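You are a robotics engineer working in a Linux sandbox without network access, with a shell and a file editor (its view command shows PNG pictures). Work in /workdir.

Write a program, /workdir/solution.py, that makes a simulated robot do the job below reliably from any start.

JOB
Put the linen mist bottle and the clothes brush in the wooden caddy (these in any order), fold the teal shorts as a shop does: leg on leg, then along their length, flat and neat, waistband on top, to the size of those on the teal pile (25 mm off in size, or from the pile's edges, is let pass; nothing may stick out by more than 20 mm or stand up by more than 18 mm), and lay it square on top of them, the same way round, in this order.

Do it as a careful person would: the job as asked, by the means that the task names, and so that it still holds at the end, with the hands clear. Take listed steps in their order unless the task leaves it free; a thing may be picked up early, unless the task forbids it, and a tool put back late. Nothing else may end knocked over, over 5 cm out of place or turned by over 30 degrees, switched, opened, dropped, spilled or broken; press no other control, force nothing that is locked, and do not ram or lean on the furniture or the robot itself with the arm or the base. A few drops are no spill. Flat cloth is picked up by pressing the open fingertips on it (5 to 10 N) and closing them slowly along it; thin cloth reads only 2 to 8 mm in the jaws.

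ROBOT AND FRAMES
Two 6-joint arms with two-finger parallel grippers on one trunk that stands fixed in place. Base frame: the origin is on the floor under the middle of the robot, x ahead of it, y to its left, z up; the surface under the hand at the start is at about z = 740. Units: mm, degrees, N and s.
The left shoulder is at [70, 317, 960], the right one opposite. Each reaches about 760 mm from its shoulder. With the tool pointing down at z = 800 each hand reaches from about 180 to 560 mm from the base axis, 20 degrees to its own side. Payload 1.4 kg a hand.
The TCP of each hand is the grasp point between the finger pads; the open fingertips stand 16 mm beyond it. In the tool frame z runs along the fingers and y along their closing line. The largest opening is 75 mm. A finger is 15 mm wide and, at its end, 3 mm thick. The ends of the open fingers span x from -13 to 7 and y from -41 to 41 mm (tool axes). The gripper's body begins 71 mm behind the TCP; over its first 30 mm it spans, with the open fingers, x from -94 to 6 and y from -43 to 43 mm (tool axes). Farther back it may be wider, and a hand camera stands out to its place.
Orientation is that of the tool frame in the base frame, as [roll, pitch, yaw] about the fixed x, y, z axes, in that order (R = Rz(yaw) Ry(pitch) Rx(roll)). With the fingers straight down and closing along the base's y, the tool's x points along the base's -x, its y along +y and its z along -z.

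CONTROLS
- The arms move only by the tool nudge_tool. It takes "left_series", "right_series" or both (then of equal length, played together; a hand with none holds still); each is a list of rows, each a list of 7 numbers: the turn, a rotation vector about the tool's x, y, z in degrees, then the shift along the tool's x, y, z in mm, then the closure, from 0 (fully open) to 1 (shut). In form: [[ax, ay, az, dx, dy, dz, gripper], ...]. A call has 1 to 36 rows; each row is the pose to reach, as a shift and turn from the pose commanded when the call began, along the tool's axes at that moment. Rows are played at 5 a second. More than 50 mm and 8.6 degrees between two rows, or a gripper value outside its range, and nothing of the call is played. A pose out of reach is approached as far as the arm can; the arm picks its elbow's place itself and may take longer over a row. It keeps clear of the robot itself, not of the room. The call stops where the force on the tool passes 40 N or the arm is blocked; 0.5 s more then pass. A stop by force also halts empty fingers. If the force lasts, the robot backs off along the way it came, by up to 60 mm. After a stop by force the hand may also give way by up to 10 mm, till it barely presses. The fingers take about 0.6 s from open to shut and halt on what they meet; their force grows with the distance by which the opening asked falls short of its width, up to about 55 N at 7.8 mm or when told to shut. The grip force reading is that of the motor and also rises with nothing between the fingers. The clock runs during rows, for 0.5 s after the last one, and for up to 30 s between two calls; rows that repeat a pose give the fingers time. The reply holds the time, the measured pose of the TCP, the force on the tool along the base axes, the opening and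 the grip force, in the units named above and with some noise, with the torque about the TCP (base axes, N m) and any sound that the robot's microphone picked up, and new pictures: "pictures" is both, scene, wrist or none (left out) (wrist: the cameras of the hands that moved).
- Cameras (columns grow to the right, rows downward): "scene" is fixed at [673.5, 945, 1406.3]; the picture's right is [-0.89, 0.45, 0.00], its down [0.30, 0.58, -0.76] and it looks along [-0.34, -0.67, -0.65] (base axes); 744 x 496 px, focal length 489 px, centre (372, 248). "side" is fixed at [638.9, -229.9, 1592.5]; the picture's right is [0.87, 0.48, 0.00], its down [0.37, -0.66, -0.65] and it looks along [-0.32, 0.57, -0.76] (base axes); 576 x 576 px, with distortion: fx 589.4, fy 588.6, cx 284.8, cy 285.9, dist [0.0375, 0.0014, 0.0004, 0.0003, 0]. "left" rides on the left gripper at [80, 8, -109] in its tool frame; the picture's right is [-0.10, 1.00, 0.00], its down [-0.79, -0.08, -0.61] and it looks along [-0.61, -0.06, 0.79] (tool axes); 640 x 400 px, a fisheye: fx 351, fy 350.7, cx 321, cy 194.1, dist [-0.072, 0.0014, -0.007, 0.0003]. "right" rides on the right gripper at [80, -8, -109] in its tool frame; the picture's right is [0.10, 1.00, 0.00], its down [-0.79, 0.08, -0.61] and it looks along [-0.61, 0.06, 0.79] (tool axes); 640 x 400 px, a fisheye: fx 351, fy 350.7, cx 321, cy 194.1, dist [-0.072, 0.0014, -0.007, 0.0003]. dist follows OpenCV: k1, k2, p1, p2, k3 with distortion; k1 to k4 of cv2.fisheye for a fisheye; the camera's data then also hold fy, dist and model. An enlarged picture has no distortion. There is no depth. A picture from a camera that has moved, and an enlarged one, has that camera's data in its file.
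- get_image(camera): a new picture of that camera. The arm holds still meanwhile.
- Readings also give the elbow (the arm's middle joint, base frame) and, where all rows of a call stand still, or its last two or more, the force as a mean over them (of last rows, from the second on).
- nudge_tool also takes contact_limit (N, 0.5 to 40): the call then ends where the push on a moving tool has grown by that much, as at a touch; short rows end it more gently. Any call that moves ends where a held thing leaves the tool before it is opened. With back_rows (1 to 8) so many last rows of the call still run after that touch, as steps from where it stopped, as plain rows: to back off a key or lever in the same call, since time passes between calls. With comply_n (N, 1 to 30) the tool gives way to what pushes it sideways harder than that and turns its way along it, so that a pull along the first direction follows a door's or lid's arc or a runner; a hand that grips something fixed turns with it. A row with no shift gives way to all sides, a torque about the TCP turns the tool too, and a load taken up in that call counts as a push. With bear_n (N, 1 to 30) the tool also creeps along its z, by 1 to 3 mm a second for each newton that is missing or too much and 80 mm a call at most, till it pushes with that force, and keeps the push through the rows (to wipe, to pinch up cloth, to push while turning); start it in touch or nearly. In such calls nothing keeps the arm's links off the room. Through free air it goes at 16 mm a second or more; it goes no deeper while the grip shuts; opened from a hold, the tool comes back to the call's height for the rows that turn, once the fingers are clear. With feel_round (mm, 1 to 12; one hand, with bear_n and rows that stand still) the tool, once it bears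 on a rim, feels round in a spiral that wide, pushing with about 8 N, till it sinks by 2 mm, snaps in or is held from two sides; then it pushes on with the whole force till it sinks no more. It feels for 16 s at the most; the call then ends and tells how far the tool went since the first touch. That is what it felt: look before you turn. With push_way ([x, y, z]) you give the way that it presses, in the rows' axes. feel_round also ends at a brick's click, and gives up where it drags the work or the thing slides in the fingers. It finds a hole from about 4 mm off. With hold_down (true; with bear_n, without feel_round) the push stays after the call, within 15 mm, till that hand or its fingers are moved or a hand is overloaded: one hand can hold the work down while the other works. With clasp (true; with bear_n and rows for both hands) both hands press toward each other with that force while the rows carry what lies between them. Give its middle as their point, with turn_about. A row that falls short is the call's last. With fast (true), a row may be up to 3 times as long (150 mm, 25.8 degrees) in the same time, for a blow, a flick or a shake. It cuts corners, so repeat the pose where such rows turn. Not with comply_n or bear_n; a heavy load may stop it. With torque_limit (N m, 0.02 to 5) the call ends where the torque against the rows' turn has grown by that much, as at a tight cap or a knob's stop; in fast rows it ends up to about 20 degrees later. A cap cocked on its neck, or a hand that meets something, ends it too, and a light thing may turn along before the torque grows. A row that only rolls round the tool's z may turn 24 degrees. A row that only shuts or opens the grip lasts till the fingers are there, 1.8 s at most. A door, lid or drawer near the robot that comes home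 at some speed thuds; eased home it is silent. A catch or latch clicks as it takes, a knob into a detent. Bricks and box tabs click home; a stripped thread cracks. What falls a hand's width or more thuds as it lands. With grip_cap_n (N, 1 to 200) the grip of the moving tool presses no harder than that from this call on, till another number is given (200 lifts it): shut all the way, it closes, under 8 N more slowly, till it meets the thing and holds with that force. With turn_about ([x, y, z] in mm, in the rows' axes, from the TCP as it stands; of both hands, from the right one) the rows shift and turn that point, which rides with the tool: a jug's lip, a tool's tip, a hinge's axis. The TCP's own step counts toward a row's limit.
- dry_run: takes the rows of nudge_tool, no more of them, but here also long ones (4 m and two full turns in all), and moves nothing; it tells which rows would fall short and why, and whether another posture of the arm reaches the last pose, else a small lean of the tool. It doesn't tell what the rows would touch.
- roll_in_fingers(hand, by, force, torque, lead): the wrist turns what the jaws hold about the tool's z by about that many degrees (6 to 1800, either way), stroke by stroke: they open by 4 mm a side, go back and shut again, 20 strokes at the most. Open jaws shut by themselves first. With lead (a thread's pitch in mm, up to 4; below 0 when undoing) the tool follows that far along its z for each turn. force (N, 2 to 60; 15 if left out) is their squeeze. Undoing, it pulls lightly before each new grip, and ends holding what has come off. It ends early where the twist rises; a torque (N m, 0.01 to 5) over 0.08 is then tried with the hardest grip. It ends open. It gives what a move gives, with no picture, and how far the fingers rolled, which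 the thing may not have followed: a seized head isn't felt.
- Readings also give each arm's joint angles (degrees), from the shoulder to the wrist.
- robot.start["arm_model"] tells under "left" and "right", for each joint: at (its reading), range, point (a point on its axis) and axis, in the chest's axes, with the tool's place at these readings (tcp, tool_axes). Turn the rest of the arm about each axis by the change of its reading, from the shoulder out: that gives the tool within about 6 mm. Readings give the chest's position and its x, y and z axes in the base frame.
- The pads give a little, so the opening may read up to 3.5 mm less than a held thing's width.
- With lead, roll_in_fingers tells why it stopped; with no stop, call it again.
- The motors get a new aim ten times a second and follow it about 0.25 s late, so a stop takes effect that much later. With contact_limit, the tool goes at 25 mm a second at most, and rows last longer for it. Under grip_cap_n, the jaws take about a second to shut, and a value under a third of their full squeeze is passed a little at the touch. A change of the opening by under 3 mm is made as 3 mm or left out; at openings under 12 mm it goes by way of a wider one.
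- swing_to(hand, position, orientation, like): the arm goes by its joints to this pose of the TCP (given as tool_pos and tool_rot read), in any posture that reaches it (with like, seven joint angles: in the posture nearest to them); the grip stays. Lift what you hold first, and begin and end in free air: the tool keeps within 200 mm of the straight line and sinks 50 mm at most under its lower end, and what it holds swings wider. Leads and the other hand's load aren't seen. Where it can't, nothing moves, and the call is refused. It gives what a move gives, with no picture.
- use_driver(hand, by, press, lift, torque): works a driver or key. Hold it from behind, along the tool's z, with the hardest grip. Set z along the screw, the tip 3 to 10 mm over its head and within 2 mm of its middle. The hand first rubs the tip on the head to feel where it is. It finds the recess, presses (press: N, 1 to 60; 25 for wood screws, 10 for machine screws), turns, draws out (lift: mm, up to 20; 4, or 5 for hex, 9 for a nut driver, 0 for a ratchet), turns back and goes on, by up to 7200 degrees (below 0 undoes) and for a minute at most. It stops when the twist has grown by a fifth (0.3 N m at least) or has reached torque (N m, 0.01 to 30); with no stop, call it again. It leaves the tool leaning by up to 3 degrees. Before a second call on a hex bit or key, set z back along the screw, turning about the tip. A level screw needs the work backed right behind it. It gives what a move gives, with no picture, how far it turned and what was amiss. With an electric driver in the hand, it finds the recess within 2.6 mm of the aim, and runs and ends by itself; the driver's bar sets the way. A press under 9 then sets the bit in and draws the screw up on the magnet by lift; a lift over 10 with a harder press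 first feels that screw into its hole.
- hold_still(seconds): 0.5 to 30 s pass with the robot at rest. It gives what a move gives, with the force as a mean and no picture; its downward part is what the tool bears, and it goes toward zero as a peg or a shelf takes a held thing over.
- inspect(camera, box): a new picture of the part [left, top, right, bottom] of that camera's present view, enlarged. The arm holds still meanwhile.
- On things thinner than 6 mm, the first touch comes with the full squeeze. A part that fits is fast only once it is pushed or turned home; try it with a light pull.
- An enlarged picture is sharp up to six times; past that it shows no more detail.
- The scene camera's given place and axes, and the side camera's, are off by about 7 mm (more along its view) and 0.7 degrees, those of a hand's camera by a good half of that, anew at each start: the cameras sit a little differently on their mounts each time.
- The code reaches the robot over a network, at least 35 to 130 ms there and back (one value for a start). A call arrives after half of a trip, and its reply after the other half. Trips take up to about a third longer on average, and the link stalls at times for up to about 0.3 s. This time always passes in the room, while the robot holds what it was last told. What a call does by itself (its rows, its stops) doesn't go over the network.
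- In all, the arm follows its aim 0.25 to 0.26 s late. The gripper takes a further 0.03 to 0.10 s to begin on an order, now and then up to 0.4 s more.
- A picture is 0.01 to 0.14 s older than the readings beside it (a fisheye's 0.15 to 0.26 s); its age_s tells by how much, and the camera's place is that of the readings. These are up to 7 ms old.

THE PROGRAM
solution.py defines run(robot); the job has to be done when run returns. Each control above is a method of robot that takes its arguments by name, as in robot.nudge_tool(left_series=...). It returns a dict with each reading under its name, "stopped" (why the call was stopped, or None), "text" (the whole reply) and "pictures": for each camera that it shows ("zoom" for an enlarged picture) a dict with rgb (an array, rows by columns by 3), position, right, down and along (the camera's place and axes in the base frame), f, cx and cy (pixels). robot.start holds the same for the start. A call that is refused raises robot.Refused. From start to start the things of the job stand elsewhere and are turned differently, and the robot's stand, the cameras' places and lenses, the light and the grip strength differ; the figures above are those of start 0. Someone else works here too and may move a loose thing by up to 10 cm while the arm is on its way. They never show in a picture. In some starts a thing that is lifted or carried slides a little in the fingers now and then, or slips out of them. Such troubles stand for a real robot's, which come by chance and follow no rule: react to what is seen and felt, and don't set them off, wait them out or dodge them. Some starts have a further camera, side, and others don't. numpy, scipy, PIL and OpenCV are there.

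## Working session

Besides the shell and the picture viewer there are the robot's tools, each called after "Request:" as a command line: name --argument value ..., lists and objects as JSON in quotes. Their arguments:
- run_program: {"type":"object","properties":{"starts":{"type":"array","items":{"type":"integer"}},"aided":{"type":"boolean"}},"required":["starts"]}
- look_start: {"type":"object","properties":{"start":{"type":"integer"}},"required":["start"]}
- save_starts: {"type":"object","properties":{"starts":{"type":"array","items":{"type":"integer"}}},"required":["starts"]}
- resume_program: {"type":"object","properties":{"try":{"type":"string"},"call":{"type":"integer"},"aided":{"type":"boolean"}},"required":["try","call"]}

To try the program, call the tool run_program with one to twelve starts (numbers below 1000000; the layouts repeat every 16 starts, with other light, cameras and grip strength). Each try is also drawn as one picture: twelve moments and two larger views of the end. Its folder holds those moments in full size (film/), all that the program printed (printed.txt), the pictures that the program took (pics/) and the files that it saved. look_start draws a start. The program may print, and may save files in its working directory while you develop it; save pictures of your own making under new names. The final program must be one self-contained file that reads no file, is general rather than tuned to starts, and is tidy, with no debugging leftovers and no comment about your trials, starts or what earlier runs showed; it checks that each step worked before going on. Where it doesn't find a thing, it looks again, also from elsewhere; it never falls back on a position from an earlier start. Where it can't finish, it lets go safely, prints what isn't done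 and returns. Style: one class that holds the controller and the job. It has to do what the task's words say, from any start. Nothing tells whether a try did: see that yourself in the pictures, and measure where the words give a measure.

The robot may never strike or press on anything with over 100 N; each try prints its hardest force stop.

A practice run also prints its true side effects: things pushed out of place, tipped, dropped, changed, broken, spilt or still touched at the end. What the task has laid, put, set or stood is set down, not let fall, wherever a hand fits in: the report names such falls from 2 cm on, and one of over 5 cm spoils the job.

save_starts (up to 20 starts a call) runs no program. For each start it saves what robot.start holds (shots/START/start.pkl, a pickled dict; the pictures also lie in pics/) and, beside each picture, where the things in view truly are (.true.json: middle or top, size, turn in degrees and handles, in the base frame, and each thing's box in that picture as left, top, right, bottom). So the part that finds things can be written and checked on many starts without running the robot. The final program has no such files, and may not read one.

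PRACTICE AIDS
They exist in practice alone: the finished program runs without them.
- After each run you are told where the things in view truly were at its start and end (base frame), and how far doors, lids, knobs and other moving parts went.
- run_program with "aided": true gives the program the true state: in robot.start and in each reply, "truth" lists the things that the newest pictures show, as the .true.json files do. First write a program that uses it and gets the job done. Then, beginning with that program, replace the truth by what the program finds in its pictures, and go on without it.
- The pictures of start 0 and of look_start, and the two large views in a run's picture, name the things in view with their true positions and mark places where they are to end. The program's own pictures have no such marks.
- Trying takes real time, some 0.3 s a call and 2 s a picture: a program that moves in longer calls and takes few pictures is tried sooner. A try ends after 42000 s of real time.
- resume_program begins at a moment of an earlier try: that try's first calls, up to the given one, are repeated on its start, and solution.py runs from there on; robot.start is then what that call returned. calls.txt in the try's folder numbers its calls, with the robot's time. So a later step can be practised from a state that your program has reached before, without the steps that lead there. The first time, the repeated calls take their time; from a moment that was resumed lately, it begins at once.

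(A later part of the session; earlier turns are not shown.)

```bash
cd /workdir; sed -n 421,760p solution.py
```

```text
        share = np.clip((red[good] - red[good, :1]) / rise[good, None], 0, 1)
        pixels = pixels[good] + normals[good] * (steps[-1] + 0.25 - 0.5 * share.sum(1))[:, None]
        return self.rays(view, pixels), self.rays(view, pixels + tangents[good])

    def calibrate(self, views):
        """Correct both arms so that all their views show the flat cloth's edges in one place.
        Returns by how much the views still disagree."""
        edges = [self.outline(view) for view in views]
        checks = [self.hand_check([view for view in views if view["hand"] == hand]) for hand in HANDS]
        for reach in (90, 60, 45, 30, 20, 14, 10, 7, 5, 5, 5):
            traces = [self.trace(view, *edge) for view, edge in zip(views, edges)]
            owner = np.concatenate([np.full(len(t[0]), k) for k, t in enumerate(traces)])
            points, normals, slopes, noise = (np.concatenate(part) for part in zip(*traces))
            keys = np.column_stack([points, 1.5 * reach * normals])
            rows, misses, weights = [], [], []
            for k in np.unique(owner):
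                own = np.flatnonzero(owner == k)
                distance, nearest = cKDTree(keys[own]).query(keys, distance_upper_bound=reach + 2)
                a = np.flatnonzero(np.isfinite(distance) & (owner != k))
                b = own[nearest[a]]
                normal = (normals[a] + normals[b]) / 2
                miss = ((points[a] - points[b]) * normal).sum(1)
                rows.append(np.einsum("ni,nij->nj", normal, slopes[a] - slopes[b]))
                misses.append(miss)
                weights.append(1 / (noise[a] ** 2 + noise[b] ** 2) / (1 + (3 * miss / reach) ** 2))
            rows, misses = np.vstack(rows), np.concatenate(misses)
            weights = np.concatenate(weights) * 0.1 / reach
            normal, pull = rows.T @ (rows * weights[:, None]), rows.T @ (weights * misses)
            for k, (hand, check) in enumerate(zip(HANDS, checks)):
                own = slice(k * len(USUAL), (k + 1) * len(USUAL))
                miss, slope = slopes_of(check, self.calibration[hand])
                normal[own, own] += slope.T @ slope
                pull[own] += slope.T @ miss
            for hand, step in zip(HANDS, np.split(np.linalg.solve(normal, pull), 2)):
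                self.calibration[hand] = self.calibration[hand] - step
        return np.median(np.abs(misses))

    def hand_check(self, views):
        """A function that tells how far a calibration strays from what else is known: the usual
        values, small errors in the middle of the arm's reach, and the fingertips as seen."""
        view, hand = views[0], views[0]["hand"]
        middle = at_level(self.arms[hand]["points"][0] + [340, 0, 0], TABLE + 210)
        joints = self.posture(hand, middle, pointing())[0]

        def fingertips(calibration):
            tip, tool = self.corrected(hand, view["joints"], *view["read"], calibration)
            return self.project(view, tip + np.array([[7, -39.2, 0], [7, 39.2, 0]]) @ tool.T, calibration)

        brightest, seen = np.max([v["rgb"][..., 1] for v in views], 0), []
        for left, top in fingertips(USUAL).astype(int) - 35:
            window = brightest[top:top + 70, left:left + 70]
            rows, columns = np.nonzero(largest(window < 0.4 * np.percentile(window, 90)))
            seen.append([left + columns[rows < rows.min() + 3].mean(), top + rows.min() - 0.5])
        trust = 0.5 * (np.abs(fingertips(USUAL) - seen).max() < 33)
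        return lambda calibration: np.r_[
            (calibration - USUAL) / SPREAD, trust * (fingertips(calibration) - seen).ravel(),
            (self.corrected(hand, joints, middle, pointing(), calibration)[0] - middle) / 3]

    def trace(self, view, rays, beside):
        """An outline on the table: its points, their normals, how the points move with the
        calibration of both arms, and how unsure they are."""
        def cast(directions, calibration):
            place, axes = self.camera(view, calibration)
            return self.onto(place, directions @ axes.T, CLOTH)[:, :2]

        calibration = self.calibration[view["hand"]]
        down = -(rays @ self.camera(view)[1].T)[:, 2]
        rays, beside, down = rays[down > 0.5], beside[down > 0.5], down[down > 0.5]
        points, slope = slopes_of(lambda changed: cast(rays, changed), calibration)
        normals = (cast(beside, calibration) - points)[:, ::-1] * [-1, 1]
        slopes = np.concatenate([slope * (hand == view["hand"]) for hand in HANDS], -1)
        return points, normals / np.linalg.norm(normals, axis=1, keepdims=True), slopes, 0.7 / down ** 2

    # ---- finding things ----

    def evidence(self, views, kind, heights):
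        """For each cell of the table: 1 where the views show this kind of thing at all these
        heights, -1 where they show something else, 0 where it is hidden."""
        balance, seen = np.zeros((2, *GRID.shape[:2]))
        for view in views:
            mask, hidden = self.colours(view)[kind]
            place = self.camera(view)[0]
            layers = np.dstack([mask, ~mask & ~hidden]).astype(np.float32)
            levels = np.array([cv2.remap(layers, self.project(view, at_level(GRID, z)), None, cv2.INTER_LINEAR)
                               for z in heights])
            hit, miss = levels[..., 0].min(0), levels[..., 1].max(0)
            weight = (1 + ((GRID - place[:2]) ** 2).sum(-1) / (place[2] - TABLE) ** 2) ** -3.0
            balance += weight * (hit - miss)
            seen += weight * (hit + miss)
        return (balance / np.maximum(seen, 0.002)).astype(np.float32)

    def teal_patches(self, views, heights):
        """The points of each connected patch of teal, the largest first."""
        labels, count = ndimage.label(ndimage.binary_opening(self.evidence(views, "teal", heights) > 0.1))
        return sorted((at_level(GRID[labels == k + 1], 0) for k in range(count)), key=len, reverse=True)

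    @staticmethod
    def find_shape(evidence, length, width=None, least=0.9):
        """Middle and heading of the block, or without a width of the disc, that fits the evidence
        best. A perfect fit scores 2; None if none reaches the least score."""
        half = int(0.4 * length) + 8
        cells = np.moveaxis(np.mgrid[-half:half + 1, -half:half + 1], 0, -1) * CELL
        found = None
        for heading in range(-90, 90, 3 if width else 180):
            along, across = np.abs(cells @ way(heading)[:2]), np.abs(cells @ way(heading + 90)[:2])
            beyond = (np.maximum(along - length / 2, across - width / 2) if width
                      else np.hypot(along, across) - length / 2)
            inside = np.clip(-beyond / 6, 0, 1)
            ring = np.clip(1 - np.abs(beyond - 6) / 6, 0, 1)
            pattern = inside / inside.sum() - ring / ring.sum()
            scores = cv2.filter2D(evidence, -1, pattern, borderType=cv2.BORDER_CONSTANT)
            if scores.max() > least:
                least = scores.max()
                found = at_level(GRID[np.unravel_index(scores.argmax(), scores.shape)], 0), heading
        return found

    def find_brush(self, views):
        """The brush where it lies outside the caddy; inside, its wood does not stand out."""
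        evidence = self.evidence(views, "wood", (TABLE + BRUSH[2] - 10, TABLE + BRUSH[2] - 1))
        evidence[self.in_caddy(at_level(GRID, 0), 5)] = -1
        return self.find_shape(evidence, *BRUSH[:2], least=1.2)

    def find_caddy(self, views):
        return self.find_shape(self.evidence(views, "wood", (TABLE + 2, TABLE + CADDY[2])), *CADDY[:2])

    def find_bottle(self, views):
        return self.find_shape(self.evidence(views, "bottle", (TABLE + SHOULDER - 5, TABLE + SHOULDER + 9)), BOTTLE)

    def find_open_shorts(self, views):
        """The shorts as they lie open: heading from hem to waist, and on their centre line the
        places of the hem, the crotch and the waist's edge. Or None."""
        for points in self.teal_patches(views, (CLOTH,))[:1]:
            cells = np.round((points[:, :2] - GRID[0, 0]) / CELL).astype(np.int32)
            cloth, hull = np.zeros((2, *GRID.shape[:2]), np.uint8)
            cloth[tuple(cells.T)] = 1
            cv2.fillConvexPoly(hull, cv2.convexHull(cells[:, ::-1].copy()), 1)
            gaps = ndimage.binary_opening(hull > cloth, iterations=5)
            if not gaps.any():
                return None
            gap = at_level(GRID[largest(gaps)], 0)
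            heading = azimuth(points.mean(0) - gap.mean(0))
            for _ in range(3):
                along, across = (points - gap.mean(0)) @ way(heading), (points - gap.mean(0)) @ way(heading + 90)
                hems = [np.percentile(along[np.abs(across - side * 160) < 90], 0.5) for side in (1, -1)]
                heading -= np.degrees((hems[0] - hems[1]) / 320)
            line = along[np.abs(across) < 4]
            ends = np.mean(hems) - CELL, line.min(), line.max()
            if 80 < ends[1] - ends[0] < 0.7 * (ends[2] - ends[0]):
                return heading, *(gap.mean(0) + end * way(heading) for end in ends)
        return None

    def find_halved_shorts(self, views):
        """The shorts as they lie leg on leg: the corner where the fold meets the waist, the
        fold's heading towards it, and the cloth's points as (below the waist, right of the fold).
        None if no cloth has that shape."""
        for points in self.teal_patches(views, (CLOTH + 3,))[:1]:
            heading = 0
            for _ in range(4):
                along, across = points @ way(heading), points @ way(heading + 90)
                left = [np.percentile(across[np.abs(along.max() - along - below) < 30], 99.5) for below in (70, 240)]
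                heading += np.degrees((left[0] - left[1]) / 170)
            waist = np.percentile(along[across > left[0] - 150], 99.5)
            corner = waist * way(heading) + np.mean(left) * way(heading + 90)
            cloth = np.column_stack([waist - along, np.mean(left) - across])
            if cloth[:, 0].max() > 1.5 * FOLDED[0] and abs(np.ptp(cloth[:, 1]) - FOLDED[1]) < 45:
                return corner, heading, cloth
        return None

    def find_pile(self, views, shorts):
        """The pile beside the shorts: its corner where both folds meet and its heading from the
        fold to the waistband. Or None."""
        for points in self.teal_patches(views, (TABLE + 8, TABLE + 26))[:3]:
            middle, sides, heading = cv2.minAreaRect(points[:, :2].astype(np.float32))
            middle, (length, width), heading = at_level(middle, 0), sorted(sides), heading + 90 * (sides[0] < sides[1])
            if np.linalg.norm(middle - shorts) < 200 or np.abs(np.subtract((length, width), FOLDED)).max() > 45:
                continue
            heading += 90 * np.sign((middle - points.mean(0)) @ way(heading + 90))
            for _ in range(3):
                along, across = points @ way(heading), points @ way(heading + 90)
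                left = [np.percentile(across[np.abs(along - along.min() - length * share) < 30], 99)
                        for share in (0.25, 0.75)]
                heading += np.degrees((left[1] - left[0]) / (length / 2))
            near = np.percentile(along, 1) - 0.01 * length
            corner = near * way(heading) + (np.mean(left) + 0.01 * width) * way(heading + 90)
            return corner, (heading + 180) % 360 - 180
        return None

    def find_overhang(self, views, pile):
        """How far cloth reaches beyond the near, far, left and right edge of the pile. Or None."""
        corner, heading = pile
        for points in self.teal_patches(views, (TABLE + 26, TABLE + 40))[:1]:
            near, far = np.percentile((points - corner) @ way(heading), [0.2, 99.8])
            right, left = np.percentile((points - corner) @ way(heading + 90), [0.2, 99.8])
            return -near, far - FOLDED[0], left, -right - FOLDED[1]
        return None

    def cloth_moved(self, views, view, place):
        """Tells whether a new view shows the cloth round a place otherwise than the earlier ones."""
        before, now = (self.evidence(some, "teal", (CLOTH,)) for some in (views, [view]))
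        differs = (before * now < -0.5) & (np.linalg.norm(GRID - place[:2], axis=-1) < 220)
        return ndimage.binary_erosion(differs, iterations=4).any()

    # ---- the bottle and the brush ----

    def seek(self, find):
        """Look for a thing from one lookout after the other. Returns the views that show it."""
        views = []
        for lookout in OVER_THINGS:
            views.append(self.look(LEFT, *lookout))
            for some in (views[-1:], views):
                if find(some):
                    return some
        return []

    def seek_caddy(self):
        """Find the caddy, and measure it and what stands in it from close by."""
        for _ in range(3):
            roughly = self.find_caddy(self.seek(self.find_caddy))
            if roughly:
                yaw = self.bearing(roughly[0])
                view = self.look(LEFT, at_level(roughly[0] - 90 * way(yaw), TABLE + 185), yaw, 5)
                self.caddy = self.find_caddy([view])
                self.watched = self.find_caddy([self.look(RIGHT, *WATCH)])
                if self.caddy and np.linalg.norm(self.caddy[0] - roughly[0]) < 30:
                    bottle = self.find_bottle([view])
                    self.bottle = bottle[0] if bottle and self.in_caddy(bottle[0]) else None
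                    return
        raise RuntimeError("the caddy was not found")

    def caddy_moved(self):
        """Look at the caddy with the free hand, and take note if it has been moved."""
        seen = self.watched and self.find_caddy([self.look(RIGHT, *WATCH)])
        if not seen:
            return False
        shift, spin = seen[0] - self.watched[0], nearest_heading(seen[1] - self.watched[1], 0, 90)
        if np.linalg.norm(shift) < 14 and abs(spin) < 14:
            return False
        if self.bottle is not None:
            self.bottle = self.caddy[0] + shift + turn(spin * UP) @ (self.bottle - self.caddy[0])
        self.caddy, self.watched = (self.caddy[0] + shift, self.caddy[1] + spin), seen
        return True

    def in_caddy(self, points, margin=0):
        middle, heading = self.caddy
        return ((np.abs((points - middle) @ way(heading)) < CADDY[0] / 2 + margin)
                & (np.abs((points - middle) @ way(heading + 90)) < CADDY[1] / 2 + margin))

    def bearing(self, point):
        """The azimuth at which the left arm reaches for a point."""
        return azimuth(point - self.arms[LEFT]["points"][0])

    def room(self):
        """Where in the caddy the next thing goes, and the heading of the hand that puts it there:
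        the bottle in a far corner, the brush in the lane beside the bottle."""
        middle, heading = self.caddy
        yaw = nearest_heading(heading, self.bearing(middle) - 12, 90)
        ahead, left = way(yaw), way(yaw + 90)
        along, across = np.array(CADDY[:2])[::1 if round((yaw - heading) / 90) % 2 == 0 else -1] / 2 - CADDY_WALL
        if self.bottle is None:
            place = middle + (along - BOTTLE / 2 - 9) * ahead + (across - BOTTLE / 2 - 10) * left
            return place, self.bearing(place)
        aside = (self.bottle - middle) @ left
        lane = min((abs(aside) - BOTTLE / 2 - across) / 2, BRUSH[1] / 2 + 11 - across)
        return middle - (along - BRUSH[0] / 2) / 4 * ahead + np.copysign(1, aside) * lane * left, yaw

    def hold_for(self, thing, middle, heading):
        """Yaw and forward swing of a hand that gets to a thing and can also set it down level."""
        room = at_level(self.room()[0], middle[2])
        tool = self.forward(LEFT, self.joints_for(LEFT, room, pointing(self.bearing(room))))[1]
        needed = np.clip(np.degrees(np.arccos(-tool[2, 2])) + 3, 20 if thing == "bottle" else 36, 45)
        yaws = (self.bearing(middle) - np.array([0, 30, 60]) if thing == "bottle"
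                else [nearest_heading(heading, self.bearing(middle) - 20, 180)])
        for lean in np.arange(needed, -10, -10):
            for yaw in yaws:
                tool = pointing(yaw, lean)
                way_in = middle - 12 * way(self.bearing(middle)) + np.outer([-110, -64, -24, TIP], tool[:, 2])
                if self.passable(LEFT, way_in, tool):
                    return yaw, lean
        raise RuntimeError(f"the {thing} is out of reach")

    def pick_up(self, views, find, middle, tool, width):
        """Take hold of a thing if a last look from close by shows it still there. Tells whether it is held."""
        before = middle - 64 * tool[:, 2]
        self.swing(LEFT, at_level(before, TABLE + 190), tool)
        self.move(LEFT, before, grip=0)
        close = self.view(LEFT)
        again, both = find([close]), find([*views, close])
        if again and both and np.linalg.norm((again[0] - middle)[:2]) < 20:
            if self.move(LEFT, at_level(both[0], middle[2]) + TIP * tool[:, 2], speed=120):
                self.move(LEFT, grip=1, grip_cap_n=30)
                if abs(self.gap(LEFT) - width) < 7:
                    return True
        self.let_go(0)
        return False

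    def let_go(self, grip):
        """Open the left hand this far and draw it back and up."""
        self.move(LEFT, grip=grip, grip_cap_n=200)
        back = self.goal[LEFT][0] - 70 * self.goal[LEFT][1][:, 2]
        self.follow([{LEFT: (back, self.goal[LEFT][1], grip)},
                     {LEFT: (at_level(back, TABLE + 190), self.goal[LEFT][1], 0)}])

    def lower(self, tip):
        """Lower the left hand towards a place till it meets something. Returns how far above the
        place that is. A touch counts when it is felt twice, as the joints' friction can feign one."""
        above = np.inf
        for _ in range(6):
            done = self.move(LEFT, tip, speed=25, contact_limit=14)
            last, above = above, self.pose(LEFT)[0][2] - tip[2]
            if done or above < 12 or last - above < 3:
                break
        return above

    def lower_edge(self, view, kind):
        """The row of a view at which the held thing's colour ends, below the fingertips."""
        column, row = self.project(view, self.pose(LEFT)[0]).astype(int)
        rows = self.colours(view)[kind][0][:, column - 20:column + 20].mean(1) > 0.3
        starts = np.flatnonzero(np.diff(ndimage.binary_closing(rows, iterations=8).astype(int)) > 0)
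        return max(starts[starts < row + 60], default=0)

    def set_down(self, kind, height, lean, width):
        """Carry the held thing to its room in the caddy and set it down. Tells whether it left
        the fingers there."""
        def held():
            return self.gap(LEFT) > width - 10

        gripped, clear, sunk, inward = self.lower_edge(self.view(LEFT), kind), CADDY[2] + 14, 0, 0
        for _ in range(5):
            here, hold, _ = self.goal[LEFT]
            self.move(LEFT, at_level(here, height + clear + sunk + TIP * hold[2, 2]), speed=120)
            # A thing that has slid down in the fingers is carried higher; a millimetre is two or three rows.
            sunk = np.clip((gripped - self.lower_edge(self.view(LEFT), kind)) / 2, 0, 35)
            self.caddy_moved()
            place, yaw = self.room()
            tool = pointing(yaw, lean)
            tip = at_level(place + inward * way(azimuth(self.caddy[0] - place)), height) + TIP * tool[:, 2]
            above = tip + (clear + sunk) * UP
            path = [(at_level(here, above[2]), hold, 1), (above, tool, 1)]
            if self.bottle is not None and np.linalg.norm((above - here)[:2]) > 25:
                # The brush comes up its lane from behind, so as to keep clear of the bottle.
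```

```bash
cd /workdir; sed -n 761,1030p solution.py
```

```text
                path.insert(1, (above - 110 * way(yaw), tool, 1))
            if held() and (not self.follow([{LEFT: pose} for pose in path], speed=150) or self.caddy_moved()):
                continue
            if not held() or self.lower(tip + 0.6 * sunk * UP) < 20:
                break
            inward += 8
        arrived = self.in_caddy(self.goal[LEFT][0])
        self.let_go(1 - (width + 10) / OPENING)
        return arrived

    def stow(self, thing, kind, find, height, width):
        """Put a thing of this kind of colour in the caddy; it is held at this height, where it has this width."""
        put = False
        for _ in range(6):
            self.seek_caddy()
            if thing == "bottle" and self.bottle is not None:
                return
            views = self.seek(find)
            found = find(views)
            if not found:
                if put and thing == "brush":
                    return
                break
            middle = at_level(found[0], height)
            yaw, lean = self.hold_for(thing, middle, found[1])
            put = (self.pick_up(views, find, middle, pointing(yaw, lean), width)
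                   and self.set_down(kind, height, lean, width))
        raise RuntimeError(f"the {thing} is not in the caddy")

    # ---- the shorts ----

    def search(self, name, find, lookouts):
        """Find something from its lookouts, or else from further ones. Returns it and the views."""
        for places in (lookouts, ALL_OVER):
            views = self.look_round(places)
            found = find(views)
            if found:
                return found, views
        raise RuntimeError(f"no {name} found")

    def carry(self, stations, **options):
        """Follow stations with cloth in the fingers; check that they got there and still hold it."""
        for _ in range(3):
            done = self.follow(stations, **options)
            if min(self.gap(hand) for hand in stations[-1]) < 1.5:
                raise RuntimeError("the shorts slipped from the fingers")
            off = [max(np.linalg.norm(self.goal[hand][0] - tip) for hand, (tip, _, _) in station.items())
                   for station in stations]
            if done or off[-1] < 25:
                return
            stations = stations[min(np.argmin(off) + 1, len(stations) - 1):]
        raise RuntimeError("the hands are blocked")

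    def take_cloth(self, hand, start, grip, force, least):
        """Pinch cloth from this place above it, and again harder till the jaws hold that much."""
        for more in (0, 2, 4, 6):
            self.move(hand, start, grip=grip)
            self.pinch(hand, force + more)
            # Cloth reads the thinner the harder it is squeezed.
            if self.gap(hand) + 0.035 * self.reading[hand + "_gripper_force"] > least:
                return
            self.move(hand, grip=grip)
        raise RuntimeError("the shorts could not be pinched")

    def reach_for_shorts(self):
        """Find the open shorts and bring the left hand over their crotch. Returns them if a last
        look on the way shows them still there."""
        for _ in range(3):
            shorts, views = self.search("open shorts", self.find_open_shorts, OVER_SHORTS)
            heading, _, crotch, _ = shorts
            self.rest(RIGHT)
            close = self.look(LEFT, at_level(crotch - 40 * way(heading), TABLE + 130), heading, 0)
            if not self.cloth_moved(views, close, crotch):
                self.move(LEFT, at_level(crotch + 20 * way(heading), TABLE + 75))
                return shorts
        raise RuntimeError("the shorts do not lie still")

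    def take_centre_line(self, shorts):
        """Get the left hand on the middle of the waistband and the right one on both inner seams."""
        heading, hem, crotch, waist = shorts
        ahead, left = way(heading), way(heading + 90)
        seam, slanted, reaching = hem + 77 * ahead, pointing(heading - 10, 0, 38), pointing(heading, 42)
        self.swing(RIGHT, at_level(seam - 62 * left, TABLE + 106), slanted)

        # Lifting the crotch stands the inner edges of both legs face to face.
        self.take_cloth(LEFT, at_level(crotch + 20 * ahead, TABLE + 16), 0.42, 8, 4)
        self.carry([{LEFT: (at_level(crotch + 50 * ahead, TABLE + 83), pointing(heading, -6), 1)}], speed=100)
        self.catch_up()
        for aside, height in ((-3, 26), (3, 18), (-12, 14)):
            self.follow([{RIGHT: (at_level(seam - 24 * left, TABLE + 76), slanted, 0.15)},
                         {RIGHT: (at_level(seam + aside * left, TABLE + height), slanted, 0.15)}], speed=150)
            self.move(RIGHT, grip=1)
            if self.gap(RIGHT) > 2.4:
                break
            self.move(RIGHT, grip=0.15)
        else:
            raise RuntimeError("the inner seams could not be gripped")

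        self.move(LEFT, at_level(crotch + 45 * ahead, TABLE + 42), pointing(heading, -6, -10), speed=150)
        self.move(LEFT, grip=0.6)
        self.follow([{LEFT: (at_level(crotch + 60 * ahead + 8 * left, TABLE + 85), pointing(heading, -6, -18), 0.6)},
                     {LEFT: (at_level(crotch + 130 * ahead + 15 * left, TABLE + 115), pointing(heading, 0, -15), 0.25)},
                     {LEFT: (at_level(waist - 62 * ahead, TABLE + 98), reaching, 0.25)}], speed=170)
        self.take_cloth(LEFT, at_level(waist - 22 * ahead, TABLE + 23), 0.25, 8, 4.5)

    def fold_leg_on_leg(self):
        """Take the shorts by their centre line, let both legs hang together and lay them down."""
        shorts = heading, hem, _, waist = self.reach_for_shorts()
        self.take_centre_line(shorts)
        span = np.linalg.norm(waist - hem) - 58

        def held(tip, yaw, roll=30, slack=0, slant=0, droop=-4):
            level = np.sqrt((span - slack) ** 2 - droop ** 2)
            return {RIGHT: (tip, pointing(yaw, 0, slant), 1),
                    LEFT: (tip + level * way(yaw) - droop * UP, turn(-roll * way(yaw)) @ pointing(yaw, 42), 1)}

        self.carry([held(at_level(hem + 62 * way(heading), TABLE + 59), heading, 10, 7, 32)], speed=150)
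        self.catch_up()

        # A brisk, nearly level start makes the hanging ends trail as they touch the table.
        stroke = [held(np.array([270 + y / 10, y, TABLE + z]), yaw, slant=slant, droop=droop)
                  for y, z, yaw, slant, droop in ((-170, 315, 18, 0, 65), (-170, 280, 18, 0, 77), (-60, 255, 18, 0, 77),
                                                  (50, 220, 18, 7, 75), (130, 135, 15.5, 14, 38),
                                                  (190, 65, 13, 14, 13), (235, 16, 11, 12, -4))]
        self.carry([held(np.array([262, 20, TABLE + 174]), 12, 30, 0, 12), stroke[0]])
        self.reading = self.robot.hold_still(seconds=1.5)
        self.carry(stroke[1:2], speed=60)
        self.carry(stroke[2:], speed=700, fast=True)
        self.release(0.55, {LEFT: ([0, 25, 35], [0, 40, 70], [-10, 40, 140]),
                            RIGHT: ([0, 18, 25], [0, 5, 60], [-10, -50, 130])})

    def release(self, grip, ways, speed=200):
        """Open both hands this far, draw them off the cloth by these shifts and open them fully."""
        self.follow([{hand: (*self.goal[hand][:2], grip) for hand in HANDS}])
        self.follow([{hand: (self.goal[hand][0] + shift, self.goal[hand][1], grip)
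                      for hand, shift in zip(ways, shifts)} for shifts in zip(*ways.values())], speed=speed)
        self.follow([{hand: (*self.goal[hand][:2], 0) for hand in HANDS}])

    def pleat(self, hand, spot, heading, swing):
        """Pinch the cloth up into a pleat that runs across the heading. Returns where it is held."""
        yaw, wrist_limit = heading - 90, self.arms[hand]["range"][5, 1] - 8
        while self.joints_for(hand, at_level(spot, TABLE), pointing(yaw, swing))[5] > wrist_limit:
            yaw += 2
        self.swing(hand, at_level(spot, TABLE + 80), pointing(yaw, swing))
        self.take_cloth(hand, at_level(spot, TABLE + 28), 0.01, 9, PLEAT)
        return self.pose(hand)[0]

    def by_cross_fold(self, tip, yaw, height, rolls=(30, 30), swing=5):
        """Both hands on the cross fold of shorts that head along yaw, with the left one at tip."""
        tip = at_level(tip, TABLE + height)
        tools = [turn(-roll * way(yaw + 90)) @ pointing(yaw - 90, lean) for roll, lean in zip(rolls, (42, swing))]
        return {LEFT: (tip, tools[0], 1), RIGHT: (tip - self.span * way(yaw + 90), tools[1], 1)}

    def take_cross_fold(self, halved):
        """Take the shorts by both ends of the cross fold and lift them till the halves hang together."""
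        corner, heading, cloth = halved
        ahead, left = way(heading), way(heading + 90)
        width = np.percentile(cloth[np.abs(cloth[:, 0] - CROSS_FOLD[LEFT]) < 6, 1], 99)
        tip = self.pleat(LEFT, corner - CROSS_FOLD[LEFT] * ahead - 22 * left, heading, 40)
        other = self.pleat(RIGHT, corner - CROSS_FOLD[RIGHT] * ahead - (width - 25) * left, heading, -25)
        self.span = np.linalg.norm((tip - other)[:2]) + 18
        self.carry([self.by_cross_fold(tip, heading, 80, (0, 0), -20)], speed=150)
        self.catch_up()
        self.carry([self.by_cross_fold(tip + 70 * ahead - 60 * left, heading, 240, (15, 15), 0)])

    def plan_stroke(self, end, heading):
        """How the left hand comes to its place on the pile, within the reach of both arms: the
        start and stop of its stroke, its yaw, and how far to the right of the place it stops."""
        def within(hand, point, reach):
            return np.linalg.norm((point - self.arms[hand]["points"][0])[:2]) < reach

        # Best are a long stroke, a long way to the left and a small turn.
        plans = itertools.product(range(150, 291, 10), range(0, SIDESTEP + 1, 5), range(30, 64, 3))
        for stroke, short, slant in sorted(plans, key=lambda plan: plan[2] - plan[0] - plan[1]):
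            yaw, stop = heading + slant, end + 10 * way(heading) - short * way(heading + 90)
            start = stop + stroke * way(yaw)
            if (within(LEFT, stop, 748) and within(LEFT, start, 750)
                    and within(RIGHT, start - self.span * way(yaw + 90), 780)):
                return start, stop, yaw, short
        raise RuntimeError("the pile is out of reach")

    def lay_on_pile(self, pile):
        """Lay the hanging shorts aslant over the pile's corner, waistband on top, and turn them square."""
        corner, heading = pile
        ahead, left = way(heading), way(heading + 90)
        end, square = corner + ON_PILE[0] * ahead - ON_PILE[1] * left, heading + ON_PILE[2]
        start, stop, yaw, short = self.plan_stroke(end, heading)
        roll = np.interp(stop[0], [290, 350], [5, 25])      # near the trunk the left hand stays upright
        self.carry([self.by_cross_fold(start, yaw, 265)])
        self.reading = self.robot.hold_still(seconds=1)
        self.carry([self.by_cross_fold(start + share * (stop - start), yaw,
                                       np.interp(share, [0, 0.45, 1], [265, 205, 50]),
                                       (np.interp(share, [0.5, 1], [30, roll]), 30))
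                    for share in np.linspace(0, 1, 15)[1:]], speed=230)

        # The cloth trails in the turn. A shift to the left at its end, or else a turn too far, squares it.
        last = square - np.interp(short, [0, SIDESTEP], [5, 1])
        self.carry([self.by_cross_fold(stop + np.interp(now - last, [0, 18], [short, 0]) * left, now, 48,
                                       (roll, 30), np.interp(now - last, [0, 25], [-20, 5]))
                    for now in np.linspace(yaw, last, int((yaw - last) / 3.2) + 2)[1:]])
        self.carry([self.by_cross_fold(end, square, 48, (roll, 30), -20)], speed=100)
        self.release(0.7, {LEFT: (35 * UP - 15 * ahead + 30 * left, 110 * UP - 15 * ahead + 100 * left),
                           RIGHT: (40 * UP - 28 * ahead, 110 * UP - 40 * ahead)}, speed=120)
        self.rest(LEFT)

    def flatten(self, pile):
        """Press the folds and seams of the shorts on the pile flat with the shut fingertips."""
        corner, heading = pile
        tool = pointing(heading)
        for along, across in CREASES:
            spot = corner + along * way(heading) - across * way(heading + 90)
            self.follow([{RIGHT: (at_level(tip, TABLE + height), tool, 1)}
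                         for tip, height in ((self.goal[RIGHT][0], 95), (spot, 95), (spot, 55))])
            self.press(RIGHT, 12)
        self.move(RIGHT, at_level(spot, TABLE + 160))
        self.move(RIGHT, grip=0)

    # ---- the job ----

    def survey(self):
        for _ in range(2):
            self.calibration = {hand: USUAL.copy() for hand in HANDS}
            if self.calibrate(self.look_round(SURVEY)) < 1.6:
                return
        raise RuntimeError("the views of the hand cameras do not agree")

    def fill_caddy(self):
        self.survey()
        self.rest(RIGHT)
        self.stow("bottle", "bottle", self.find_bottle, TABLE + 72, BOTTLE)
        self.stow("brush", "wood", self.find_brush, TABLE + 21, BRUSH[1])

    def fold_and_stack(self):
        halved, _ = self.search("shorts lying leg on leg", self.find_halved_shorts, OVER_SHORTS)
        pile, _ = self.search("teal pile", lambda views: self.find_pile(views, halved[0]), OVER_PILE)
        self.take_cross_fold(halved)
        self.lay_on_pile(pile)
        self.flatten(pile)
        overhang, _ = self.search("teal pile", lambda views: self.find_overhang(views, pile), OVER_PILE)
        if max(overhang) > 20:
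            raise RuntimeError(f"the shorts stick out by {max(overhang):.0f} mm")

    def let_all_go(self):
        """Lower what the hands hold, open them and raise them."""
        shut = [hand for hand in HANDS if self.goal[hand][2] == 1 and self.gap(hand) > 1.5]
        if LEFT in shut and self.gap(LEFT) > 20:
            self.lower(at_level(self.goal[LEFT][0], TABLE))
        elif shut:
            self.follow([{hand: (at_level(tip, min(tip[2], TABLE + 50)), tool, 1)
                          for hand, (tip, tool, _) in self.goal.items() if hand in shut}], speed=100)
        self.release(0.3, {hand: [UP * max(TABLE + 190 - self.goal[hand][0][2], 0)] for hand in HANDS})

    def work(self):
        steps = {"the bottle and the brush put in the caddy": self.fill_caddy,
                 "the shorts folded leg on leg": self.fold_leg_on_leg,
                 "the shorts folded along their length and laid square on the pile": self.fold_and_stack}
        try:
            for name, step in list(steps.items()):
                step()
                del steps[name]
        except Exception as trouble:    # whatever it is, the hands have to let go
            print(f"Stopped: {trouble}. Not done: {'; '.join(steps)}.")
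            self.let_all_go()
        for hand in HANDS:
            self.rest(hand)


def run(robot):
    Job(robot).work()
```

Request:
run_program --starts '[163,167,174,2002,3009,4805,5003,6000,7208,8009,9610,12012]'

```text
start 163: the program ran to its end; ended at 396 s after 286 calls; force stops 0; side effects: none; picture: runs/066_start163/film.png
truly, at the start (base frame, mm): linen mist bottle middle [280.0, 467.0, 799.0], turned -96.0 degrees; wooden caddy top [535.0, 512.0, 746.0], turned -124.0 degrees; clothes brush middle [284.0, 559.0, 754.0], turned 7.0 degrees; teal shorts middle [458.0, 100.0, 743.0], its own corners (two of the hem, then the upper outer ends) [[220.0, 417.0, 746.0], [220.0, -217.0, 746.0], [700.0, -98.0, 747.0], [699.0, 295.0, 751.0]], the middle of its top edge [700.0, 100.0, 742.0], 100% lying open; wooden caddy middle [535.0, 512.0, 757.0], turned -124.0 degrees
truly, at the end (base frame, mm): linen mist bottle middle [575.0, 513.0, 805.0], turned -110.0 degrees; wooden caddy top [532.0, 514.0, 746.0], turned -125.0 degrees; clothes brush middle [498.0, 532.0, 760.0], turned 54.0 degrees; teal shorts middle [564.0, -402.0, 781.0], its own corners (two of the hem, then the upper outer ends) [[653.0, -564.0, 773.0], [628.0, -557.0, 773.0], [711.0, -453.0, 791.0], [717.0, -444.0, 779.0]], the middle of its top edge [695.0, -259.0, 778.0], 29% lying open; wooden caddy middle [532.0, 514.0, 757.0], turned -125.0 degrees; folded teal shorts middle [582.0, -428.0, 764.0], turned -83.0 degrees; folded teal shorts middle [577.0, -437.0, 748.0], turned -86.0 degrees

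start 167: the program ran to its end; ended at 386 s after 284 calls; force stops 0; side effects: none; picture: runs/066_start167/film.png
truly, at the start (base frame, mm): linen mist bottle middle [301.0, 455.0, 799.0], turned -109.0 degrees; wooden caddy top [526.0, 516.0, 746.0], turned -63.0 degrees; clothes brush middle [266.0, 544.0, 754.0], turned -46.0 degrees; teal shorts middle [458.0, 100.0, 743.0], its own corners (two of the hem, then the upper outer ends) [[220.0, 417.0, 746.0], [220.0, -217.0, 746.0], [700.0, -98.0, 747.0], [699.0, 295.0, 751.0]], the middle of its top edge [700.0, 100.0, 742.0], 100% lying open; wooden caddy middle [526.0, 516.0, 757.0], turned -63.0 degrees
truly, at the end (base frame, mm): linen mist bottle middle [545.0, 556.0, 805.0], turned -117.0 degrees; wooden caddy top [527.0, 514.0, 746.0], turned -63.0 degrees; clothes brush middle [532.0, 484.0, 760.0], turned 28.0 degrees; teal shorts middle [425.0, -376.0, 780.0], its own corners (two of the hem, then the upper outer ends) [[447.0, -561.0, 773.0], [434.0, -554.0, 774.0], [567.0, -453.0, 795.0], [575.0, -444.0, 773.0]], the middle of its top edge [596.0, -265.0, 781.0], 31% lying open; folded teal shorts middle [429.0, -400.0, 764.0], turned -99.0 degrees; folded teal shorts middle [423.0, -404.0, 748.0], turned -102.0 degrees; wooden caddy middle [527.0, 514.0, 757.0], turned -63.0 degrees

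start 174: the program ran to its end; ended at 395 s after 284 calls; force stops 0; side effects: none; picture: runs/066_start174/film.png
truly, at the start (base frame, mm): linen mist bottle middle [365.0, 466.0, 799.0], turned -116.0 degrees; wooden caddy top [563.0, 515.0, 746.0], turned -88.0 degrees; clothes brush middle [352.0, 582.0, 754.0], turned 23.0 degrees; teal shorts middle [458.0, 100.0, 743.0], its own corners (two of the hem, then the upper outer ends) [[220.0, 417.0, 746.0], [220.0, -217.0, 746.0], [700.0, -98.0, 747.0], [699.0, 295.0, 751.0]], the middle of its top edge [700.0, 100.0, 742.0], 100% lying open
truly, at the end (base frame, mm): linen mist bottle middle [595.0, 537.0, 805.0], turned -119.0 degrees; wooden caddy top [563.0, 512.0, 746.0], turned -88.0 degrees; clothes brush middle [557.0, 482.0, 760.0], turned 0.0 degrees; teal shorts middle [558.0, -365.0, 781.0], its own corners (two of the hem, then the upper outer ends) [[578.0, -539.0, 774.0], [558.0, -531.0, 774.0], [677.0, -474.0, 788.0], [686.0, -461.0, 777.0]], the middle of its top edge [735.0, -287.0, 778.0], 28% lying open; folded teal shorts middle [565.0, -398.0, 764.0], turned -108.0 degrees; folded teal shorts middle [564.0, -397.0, 748.0], turned -110.0 degrees; wooden caddy middle [563.0, 512.0, 757.0], turned -88.0 degrees

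start 2002: the program ran to its end; ended at 400 s after 285 calls; force stops 0; side effects: none; picture: runs/066_start2002/film.png
truly, at the start (base frame, mm): linen mist bottle middle [288.0, 453.0, 799.0], turned -79.0 degrees; wooden caddy top [581.0, 505.0, 746.0], turned -92.0 degrees; clothes brush middle [392.0, 534.0, 754.0], turned 22.0 degrees; teal shorts middle [458.0, 100.0, 743.0], its own corners (two of the hem, then the upper outer ends) [[220.0, 417.0, 746.0], [220.0, -217.0, 746.0], [700.0, -98.0, 747.0], [699.0, 295.0, 751.0]], the middle of its top edge [700.0, 100.0, 742.0], 100% lying open; wooden caddy middle [581.0, 505.0, 757.0], turned -92.0 degrees
truly, at the end (base frame, mm): linen mist bottle middle [612.0, 524.0, 805.0], turned -60.0 degrees; wooden caddy top [581.0, 505.0, 746.0], turned -92.0 degrees; clothes brush middle [582.0, 478.0, 760.0], turned -3.0 degrees; teal shorts middle [396.0, -396.0, 781.0], its own corners (two of the hem, then the upper outer ends) [[472.0, -563.0, 771.0], [449.0, -571.0, 769.0], [538.0, -448.0, 792.0], [541.0, -446.0, 775.0]], the middle of its top edge [536.0, -260.0, 778.0], 30% lying open; folded teal shorts middle [404.0, -412.0, 764.0], turned -85.0 degrees; folded teal shorts middle [399.0, -423.0, 748.0], turned -87.0 degrees; wooden caddy middle [581.0, 505.0, 757.0], turned -92.0 degrees

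start 3009: the program ran to its end; ended at 387 s after 284 calls; force stops 0; side effects: none; picture: runs/066_start3009/film.png
truly, at the start (base frame, mm): linen mist bottle middle [310.0, 467.0, 799.0], turned -114.0 degrees; wooden caddy top [531.0, 526.0, 746.0], turned -54.0 degrees; clothes brush middle [329.0, 539.0, 754.0], turned -16.0 degrees; teal shorts middle [458.0, 100.0, 743.0], its own corners (two of the hem, then the upper outer ends) [[220.0, 417.0, 746.0], [220.0, -217.0, 746.0], [700.0, -98.0, 747.0], [699.0, 295.0, 751.0]], the middle of its top edge [700.0, 100.0, 742.0], 100% lying open; wooden caddy middle [531.0, 526.0, 757.0], turned -54.0 degrees
truly, at the end (base frame, mm): linen mist bottle middle [541.0, 568.0, 805.0], turned -119.0 degrees; wooden caddy top [532.0, 525.0, 746.0], turned -54.0 degrees; clothes brush middle [540.0, 495.0, 760.0], turned 38.0 degrees; teal shorts middle [448.0, -404.0, 781.0], its own corners (two of the hem, then the upper outer ends) [[542.0, -560.0, 771.0], [526.0, -562.0, 773.0], [603.0, -435.0, 789.0], [605.0, -431.0, 776.0]], the middle of its top edge [565.0, -245.0, 778.0], 30% lying open; folded teal shorts middle [463.0, -418.0, 764.0], turned -80.0 degrees; folded teal shorts middle [460.0, -425.0, 748.0], turned -83.0 degrees; wooden caddy middle [532.0, 525.0, 757.0], turned -54.0 degrees

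start 4805: the program ran to its end; ended at 426 s after 303 calls; force stops 0; side effects: none; picture: runs/066_start4805/film.png
truly, at the start (base frame, mm): linen mist bottle middle [456.0, 432.0, 799.0], turned -91.0 degrees; wooden caddy top [592.0, 512.0, 746.0], turned -68.0 degrees; clothes brush middle [263.0, 469.0, 754.0], turned -16.0 degrees; teal shorts middle [458.0, 100.0, 743.0], its own corners (two of the hem, then the upper outer ends) [[220.0, 417.0, 746.0], [220.0, -217.0, 746.0], [700.0, -98.0, 747.0], [699.0, 295.0, 751.0]], the middle of its top edge [700.0, 100.0, 742.0], 100% lying open
truly, at the end (base frame, mm): linen mist bottle middle [620.0, 551.0, 805.0], turned -85.0 degrees; wooden caddy top [592.0, 511.0, 746.0], turned -67.0 degrees; clothes brush middle [594.0, 481.0, 760.0], turned 22.0 degrees; teal shorts middle [488.0, -390.0, 781.0], its own corners (two of the hem, then the upper outer ends) [[523.0, -566.0, 774.0], [507.0, -567.0, 773.0], [622.0, -474.0, 790.0], [626.0, -467.0, 775.0]], the middle of its top edge [654.0, -283.0, 779.0], 30% lying open; folded teal shorts middle [497.0, -414.0, 764.0], turned -99.0 degrees; folded teal shorts middle [491.0, -417.0, 748.0], turned -102.0 degrees; wooden caddy middle [592.0, 511.0, 757.0], turned -67.0 degrees

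start 5003: the program ran to its end; ended at 391 s after 284 calls; force stops 0; side effects: none; picture: runs/066_start5003/film.png
truly, at the start (base frame, mm): linen mist bottle middle [393.0, 449.0, 799.0], turned -67.0 degrees; wooden caddy top [559.0, 512.0, 746.0], turned -94.0 degrees; clothes brush middle [393.0, 604.0, 754.0], turned 18.0 degrees; teal shorts middle [458.0, 100.0, 743.0], its own corners (two of the hem, then the upper outer ends) [[220.0, 417.0, 746.0], [220.0, -217.0, 746.0], [700.0, -98.0, 747.0], [699.0, 295.0, 751.0]], the middle of its top edge [700.0, 100.0, 742.0], 100% lying open; wooden caddy middle [559.0, 512.0, 757.0], turned -94.0 degrees
truly, at the end (base frame, mm): linen mist bottle middle [595.0, 535.0, 805.0], turned -67.0 degrees; wooden caddy top [559.0, 510.0, 746.0], turned -93.0 degrees; clothes brush middle [548.0, 481.0, 760.0], turned -2.0 degrees; teal shorts middle [421.0, -428.0, 781.0], its own corners (two of the hem, then the upper outer ends) [[487.0, -590.0, 768.0], [478.0, -591.0, 773.0], [553.0, -502.0, 791.0], [563.0, -496.0, 775.0]], the middle of its top edge [568.0, -309.0, 778.0], 28% lying open; folded teal shorts middle [428.0, -436.0, 764.0], turned -91.0 degrees; folded teal shorts middle [420.0, -448.0, 748.0], turned -94.0 degrees; wooden caddy middle [559.0, 510.0, 757.0], turned -93.0 degrees

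start 6000: the program ran to its end; ended at 401 s after 284 calls; force stops 0; side effects: none; picture: runs/066_start6000/film.png
truly, at the start (base frame, mm): linen mist bottle middle [353.0, 447.0, 799.0], turned -89.0 degrees; wooden caddy top [592.0, 499.0, 746.0], turned -76.0 degrees; clothes brush middle [378.0, 565.0, 754.0], turned -31.0 degrees; teal shorts middle [458.0, 100.0, 743.0], its own corners (two of the hem, then the upper outer ends) [[220.0, 417.0, 746.0], [220.0, -217.0, 746.0], [700.0, -98.0, 747.0], [699.0, 295.0, 751.0]], the middle of its top edge [700.0, 100.0, 742.0], 100% lying open
truly, at the end (base frame, mm): linen mist bottle middle [614.0, 533.0, 805.0], turned -93.0 degrees; wooden caddy top [592.0, 498.0, 746.0], turned -75.0 degrees; clothes brush middle [588.0, 468.0, 760.0], turned 12.0 degrees; teal shorts middle [549.0, -386.0, 781.0], its own corners (two of the hem, then the upper outer ends) [[591.0, -569.0, 771.0], [577.0, -558.0, 774.0], [687.0, -467.0, 792.0], [691.0, -458.0, 777.0]], the middle of its top edge [714.0, -275.0, 779.0], 30% lying open; folded teal shorts middle [556.0, -411.0, 764.0], turned -100.0 degrees; folded teal shorts middle [550.0, -414.0, 748.0], turned -102.0 degrees; wooden caddy middle [592.0, 498.0, 757.0], turned -75.0 degrees

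start 7208: the program ran to its end; ended at 387 s after 284 calls; force stops 0; side effects: none; picture: runs/066_start7208/film.png
truly, at the start (base frame, mm): linen mist bottle middle [395.0, 433.0, 799.0], turned -83.0 degrees; wooden caddy top [598.0, 467.0, 746.0], turned -67.0 degrees; clothes brush middle [321.0, 576.0, 754.0], turned -43.0 degrees; teal shorts middle [458.0, 100.0, 743.0], its own corners (two of the hem, then the upper outer ends) [[220.0, 417.0, 746.0], [220.0, -217.0, 746.0], [700.0, -98.0, 747.0], [699.0, 295.0, 751.0]], the middle of its top edge [700.0, 100.0, 742.0], 100% lying open
truly, at the end (base frame, mm): linen mist bottle middle [616.0, 504.0, 805.0], turned -84.0 degrees; wooden caddy top [598.0, 466.0, 746.0], turned -67.0 degrees; clothes brush middle [598.0, 435.0, 760.0], turned 21.0 degrees; teal shorts middle [493.0, -393.0, 781.0], its own corners (two of the hem, then the upper outer ends) [[574.0, -562.0, 785.0], [563.0, -563.0, 774.0], [645.0, -439.0, 791.0], [646.0, -432.0, 775.0]], the middle of its top edge [625.0, -244.0, 778.0], 31% lying open; folded teal shorts middle [498.0, -414.0, 764.0], turned -84.0 degrees; folded teal shorts middle [494.0, -424.0, 748.0], turned -86.0 degrees; wooden caddy middle [598.0, 466.0, 757.0], turned -67.0 degrees

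start 8009: the program ran to its end; ended at 387 s after 285 calls; force stops 0; side effects: none; picture: runs/066_start8009/film.png
truly, at the start (base frame, mm): linen mist bottle middle [380.0, 464.0, 799.0], turned -88.0 degrees; wooden caddy top [541.0, 495.0, 746.0], turned -97.0 degrees; clothes brush middle [281.0, 529.0, 754.0], turned -15.0 degrees; teal shorts middle [458.0, 100.0, 743.0], its own corners (two of the hem, then the upper outer ends) [[220.0, 417.0, 746.0], [220.0, -217.0, 746.0], [700.0, -98.0, 747.0], [699.0, 295.0, 751.0]], the middle of its top edge [700.0, 100.0, 742.0], 100% lying open; wooden caddy middle [541.0, 495.0, 757.0], turned -97.0 degrees
truly, at the end (base frame, mm): linen mist bottle middle [580.0, 517.0, 805.0], turned -96.0 degrees; wooden caddy top [540.0, 494.0, 746.0], turned -97.0 degrees; clothes brush middle [533.0, 467.0, 760.0], turned -6.0 degrees; teal shorts middle [445.0, -385.0, 781.0], its own corners (two of the hem, then the upper outer ends) [[560.0, -539.0, 769.0], [541.0, -544.0, 773.0], [597.0, -401.0, 790.0], [598.0, -397.0, 777.0]], the middle of its top edge [542.0, -218.0, 775.0], 30% lying open; folded teal shorts middle [457.0, -409.0, 764.0], turned -78.0 degrees; folded teal shorts middle [455.0, -415.0, 748.0], turned -81.0 degrees; wooden caddy middle [540.0, 494.0, 757.0], turned -97.0 degrees

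start 9610: the program ran to its end; ended at 427 s after 286 calls; force stops 0; side effects: none; picture: runs/066_start9610/film.png
truly, at the start (base frame, mm): linen mist bottle middle [427.0, 440.0, 799.0], turned -110.0 degrees; wooden caddy top [591.0, 494.0, 746.0], turned -106.0 degrees; clothes brush middle [302.0, 542.0, 754.0], turned -45.0 degrees; teal shorts middle [458.0, 100.0, 743.0], its own corners (two of the hem, then the upper outer ends) [[220.0, 417.0, 746.0], [220.0, -217.0, 746.0], [700.0, -98.0, 747.0], [699.0, 295.0, 751.0]], the middle of its top edge [700.0, 100.0, 742.0], 100% lying open
truly, at the end (base frame, mm): linen mist bottle middle [630.0, 508.0, 805.0], turned -110.0 degrees; wooden caddy top [590.0, 491.0, 746.0], turned -106.0 degrees; clothes brush middle [572.0, 466.0, 760.0], turned -16.0 degrees; teal shorts middle [386.0, -398.0, 781.0], its own corners (two of the hem, then the upper outer ends) [[439.0, -574.0, 774.0], [424.0, -566.0, 773.0], [532.0, -464.0, 791.0], [536.0, -459.0, 778.0]], the middle of its top edge [538.0, -271.0, 780.0], 30% lying open; folded teal shorts middle [401.0, -417.0, 764.0], turned -93.0 degrees; folded teal shorts middle [393.0, -425.0, 748.0], turned -96.0 degrees; wooden caddy middle [590.0, 491.0, 757.0], turned -106.0 degrees

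start 12012: the program ran to its end; ended at 391 s after 284 calls; force stops 0; side effects: none; picture: runs/066_start12012/film.png
truly, at the start (base frame, mm): linen mist bottle middle [367.0, 458.0, 799.0], turned -115.0 degrees; wooden caddy top [535.0, 533.0, 746.0], turned -56.0 degrees; clothes brush middle [363.0, 571.0, 754.0], turned -24.0 degrees; teal shorts middle [458.0, 100.0, 743.0], its own corners (two of the hem, then the upper outer ends) [[220.0, 417.0, 746.0], [220.0, -217.0, 746.0], [700.0, -98.0, 747.0], [699.0, 295.0, 751.0]], the middle of its top edge [700.0, 100.0, 742.0], 100% lying open; wooden caddy middle [535.0, 533.0, 757.0], turned -56.0 degrees
truly, at the end (base frame, mm): linen mist bottle middle [547.0, 570.0, 805.0], turned -113.0 degrees; wooden caddy top [536.0, 531.0, 746.0], turned -55.0 degrees; clothes brush middle [545.0, 501.0, 760.0], turned 33.0 degrees; teal shorts middle [510.0, -366.0, 781.0], its own corners (two of the hem, then the upper outer ends) [[581.0, -531.0, 773.0], [573.0, -532.0, 773.0], [659.0, -419.0, 781.0], [667.0, -388.0, 779.0]], the middle of its top edge [639.0, -226.0, 790.0], 30% lying open; folded teal shorts middle [528.0, -382.0, 764.0], turned -83.0 degrees; folded teal shorts middle [523.0, -391.0, 748.0], turned -86.0 degrees; wooden caddy middle [536.0, 531.0, 757.0], turned -55.0 degrees
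```

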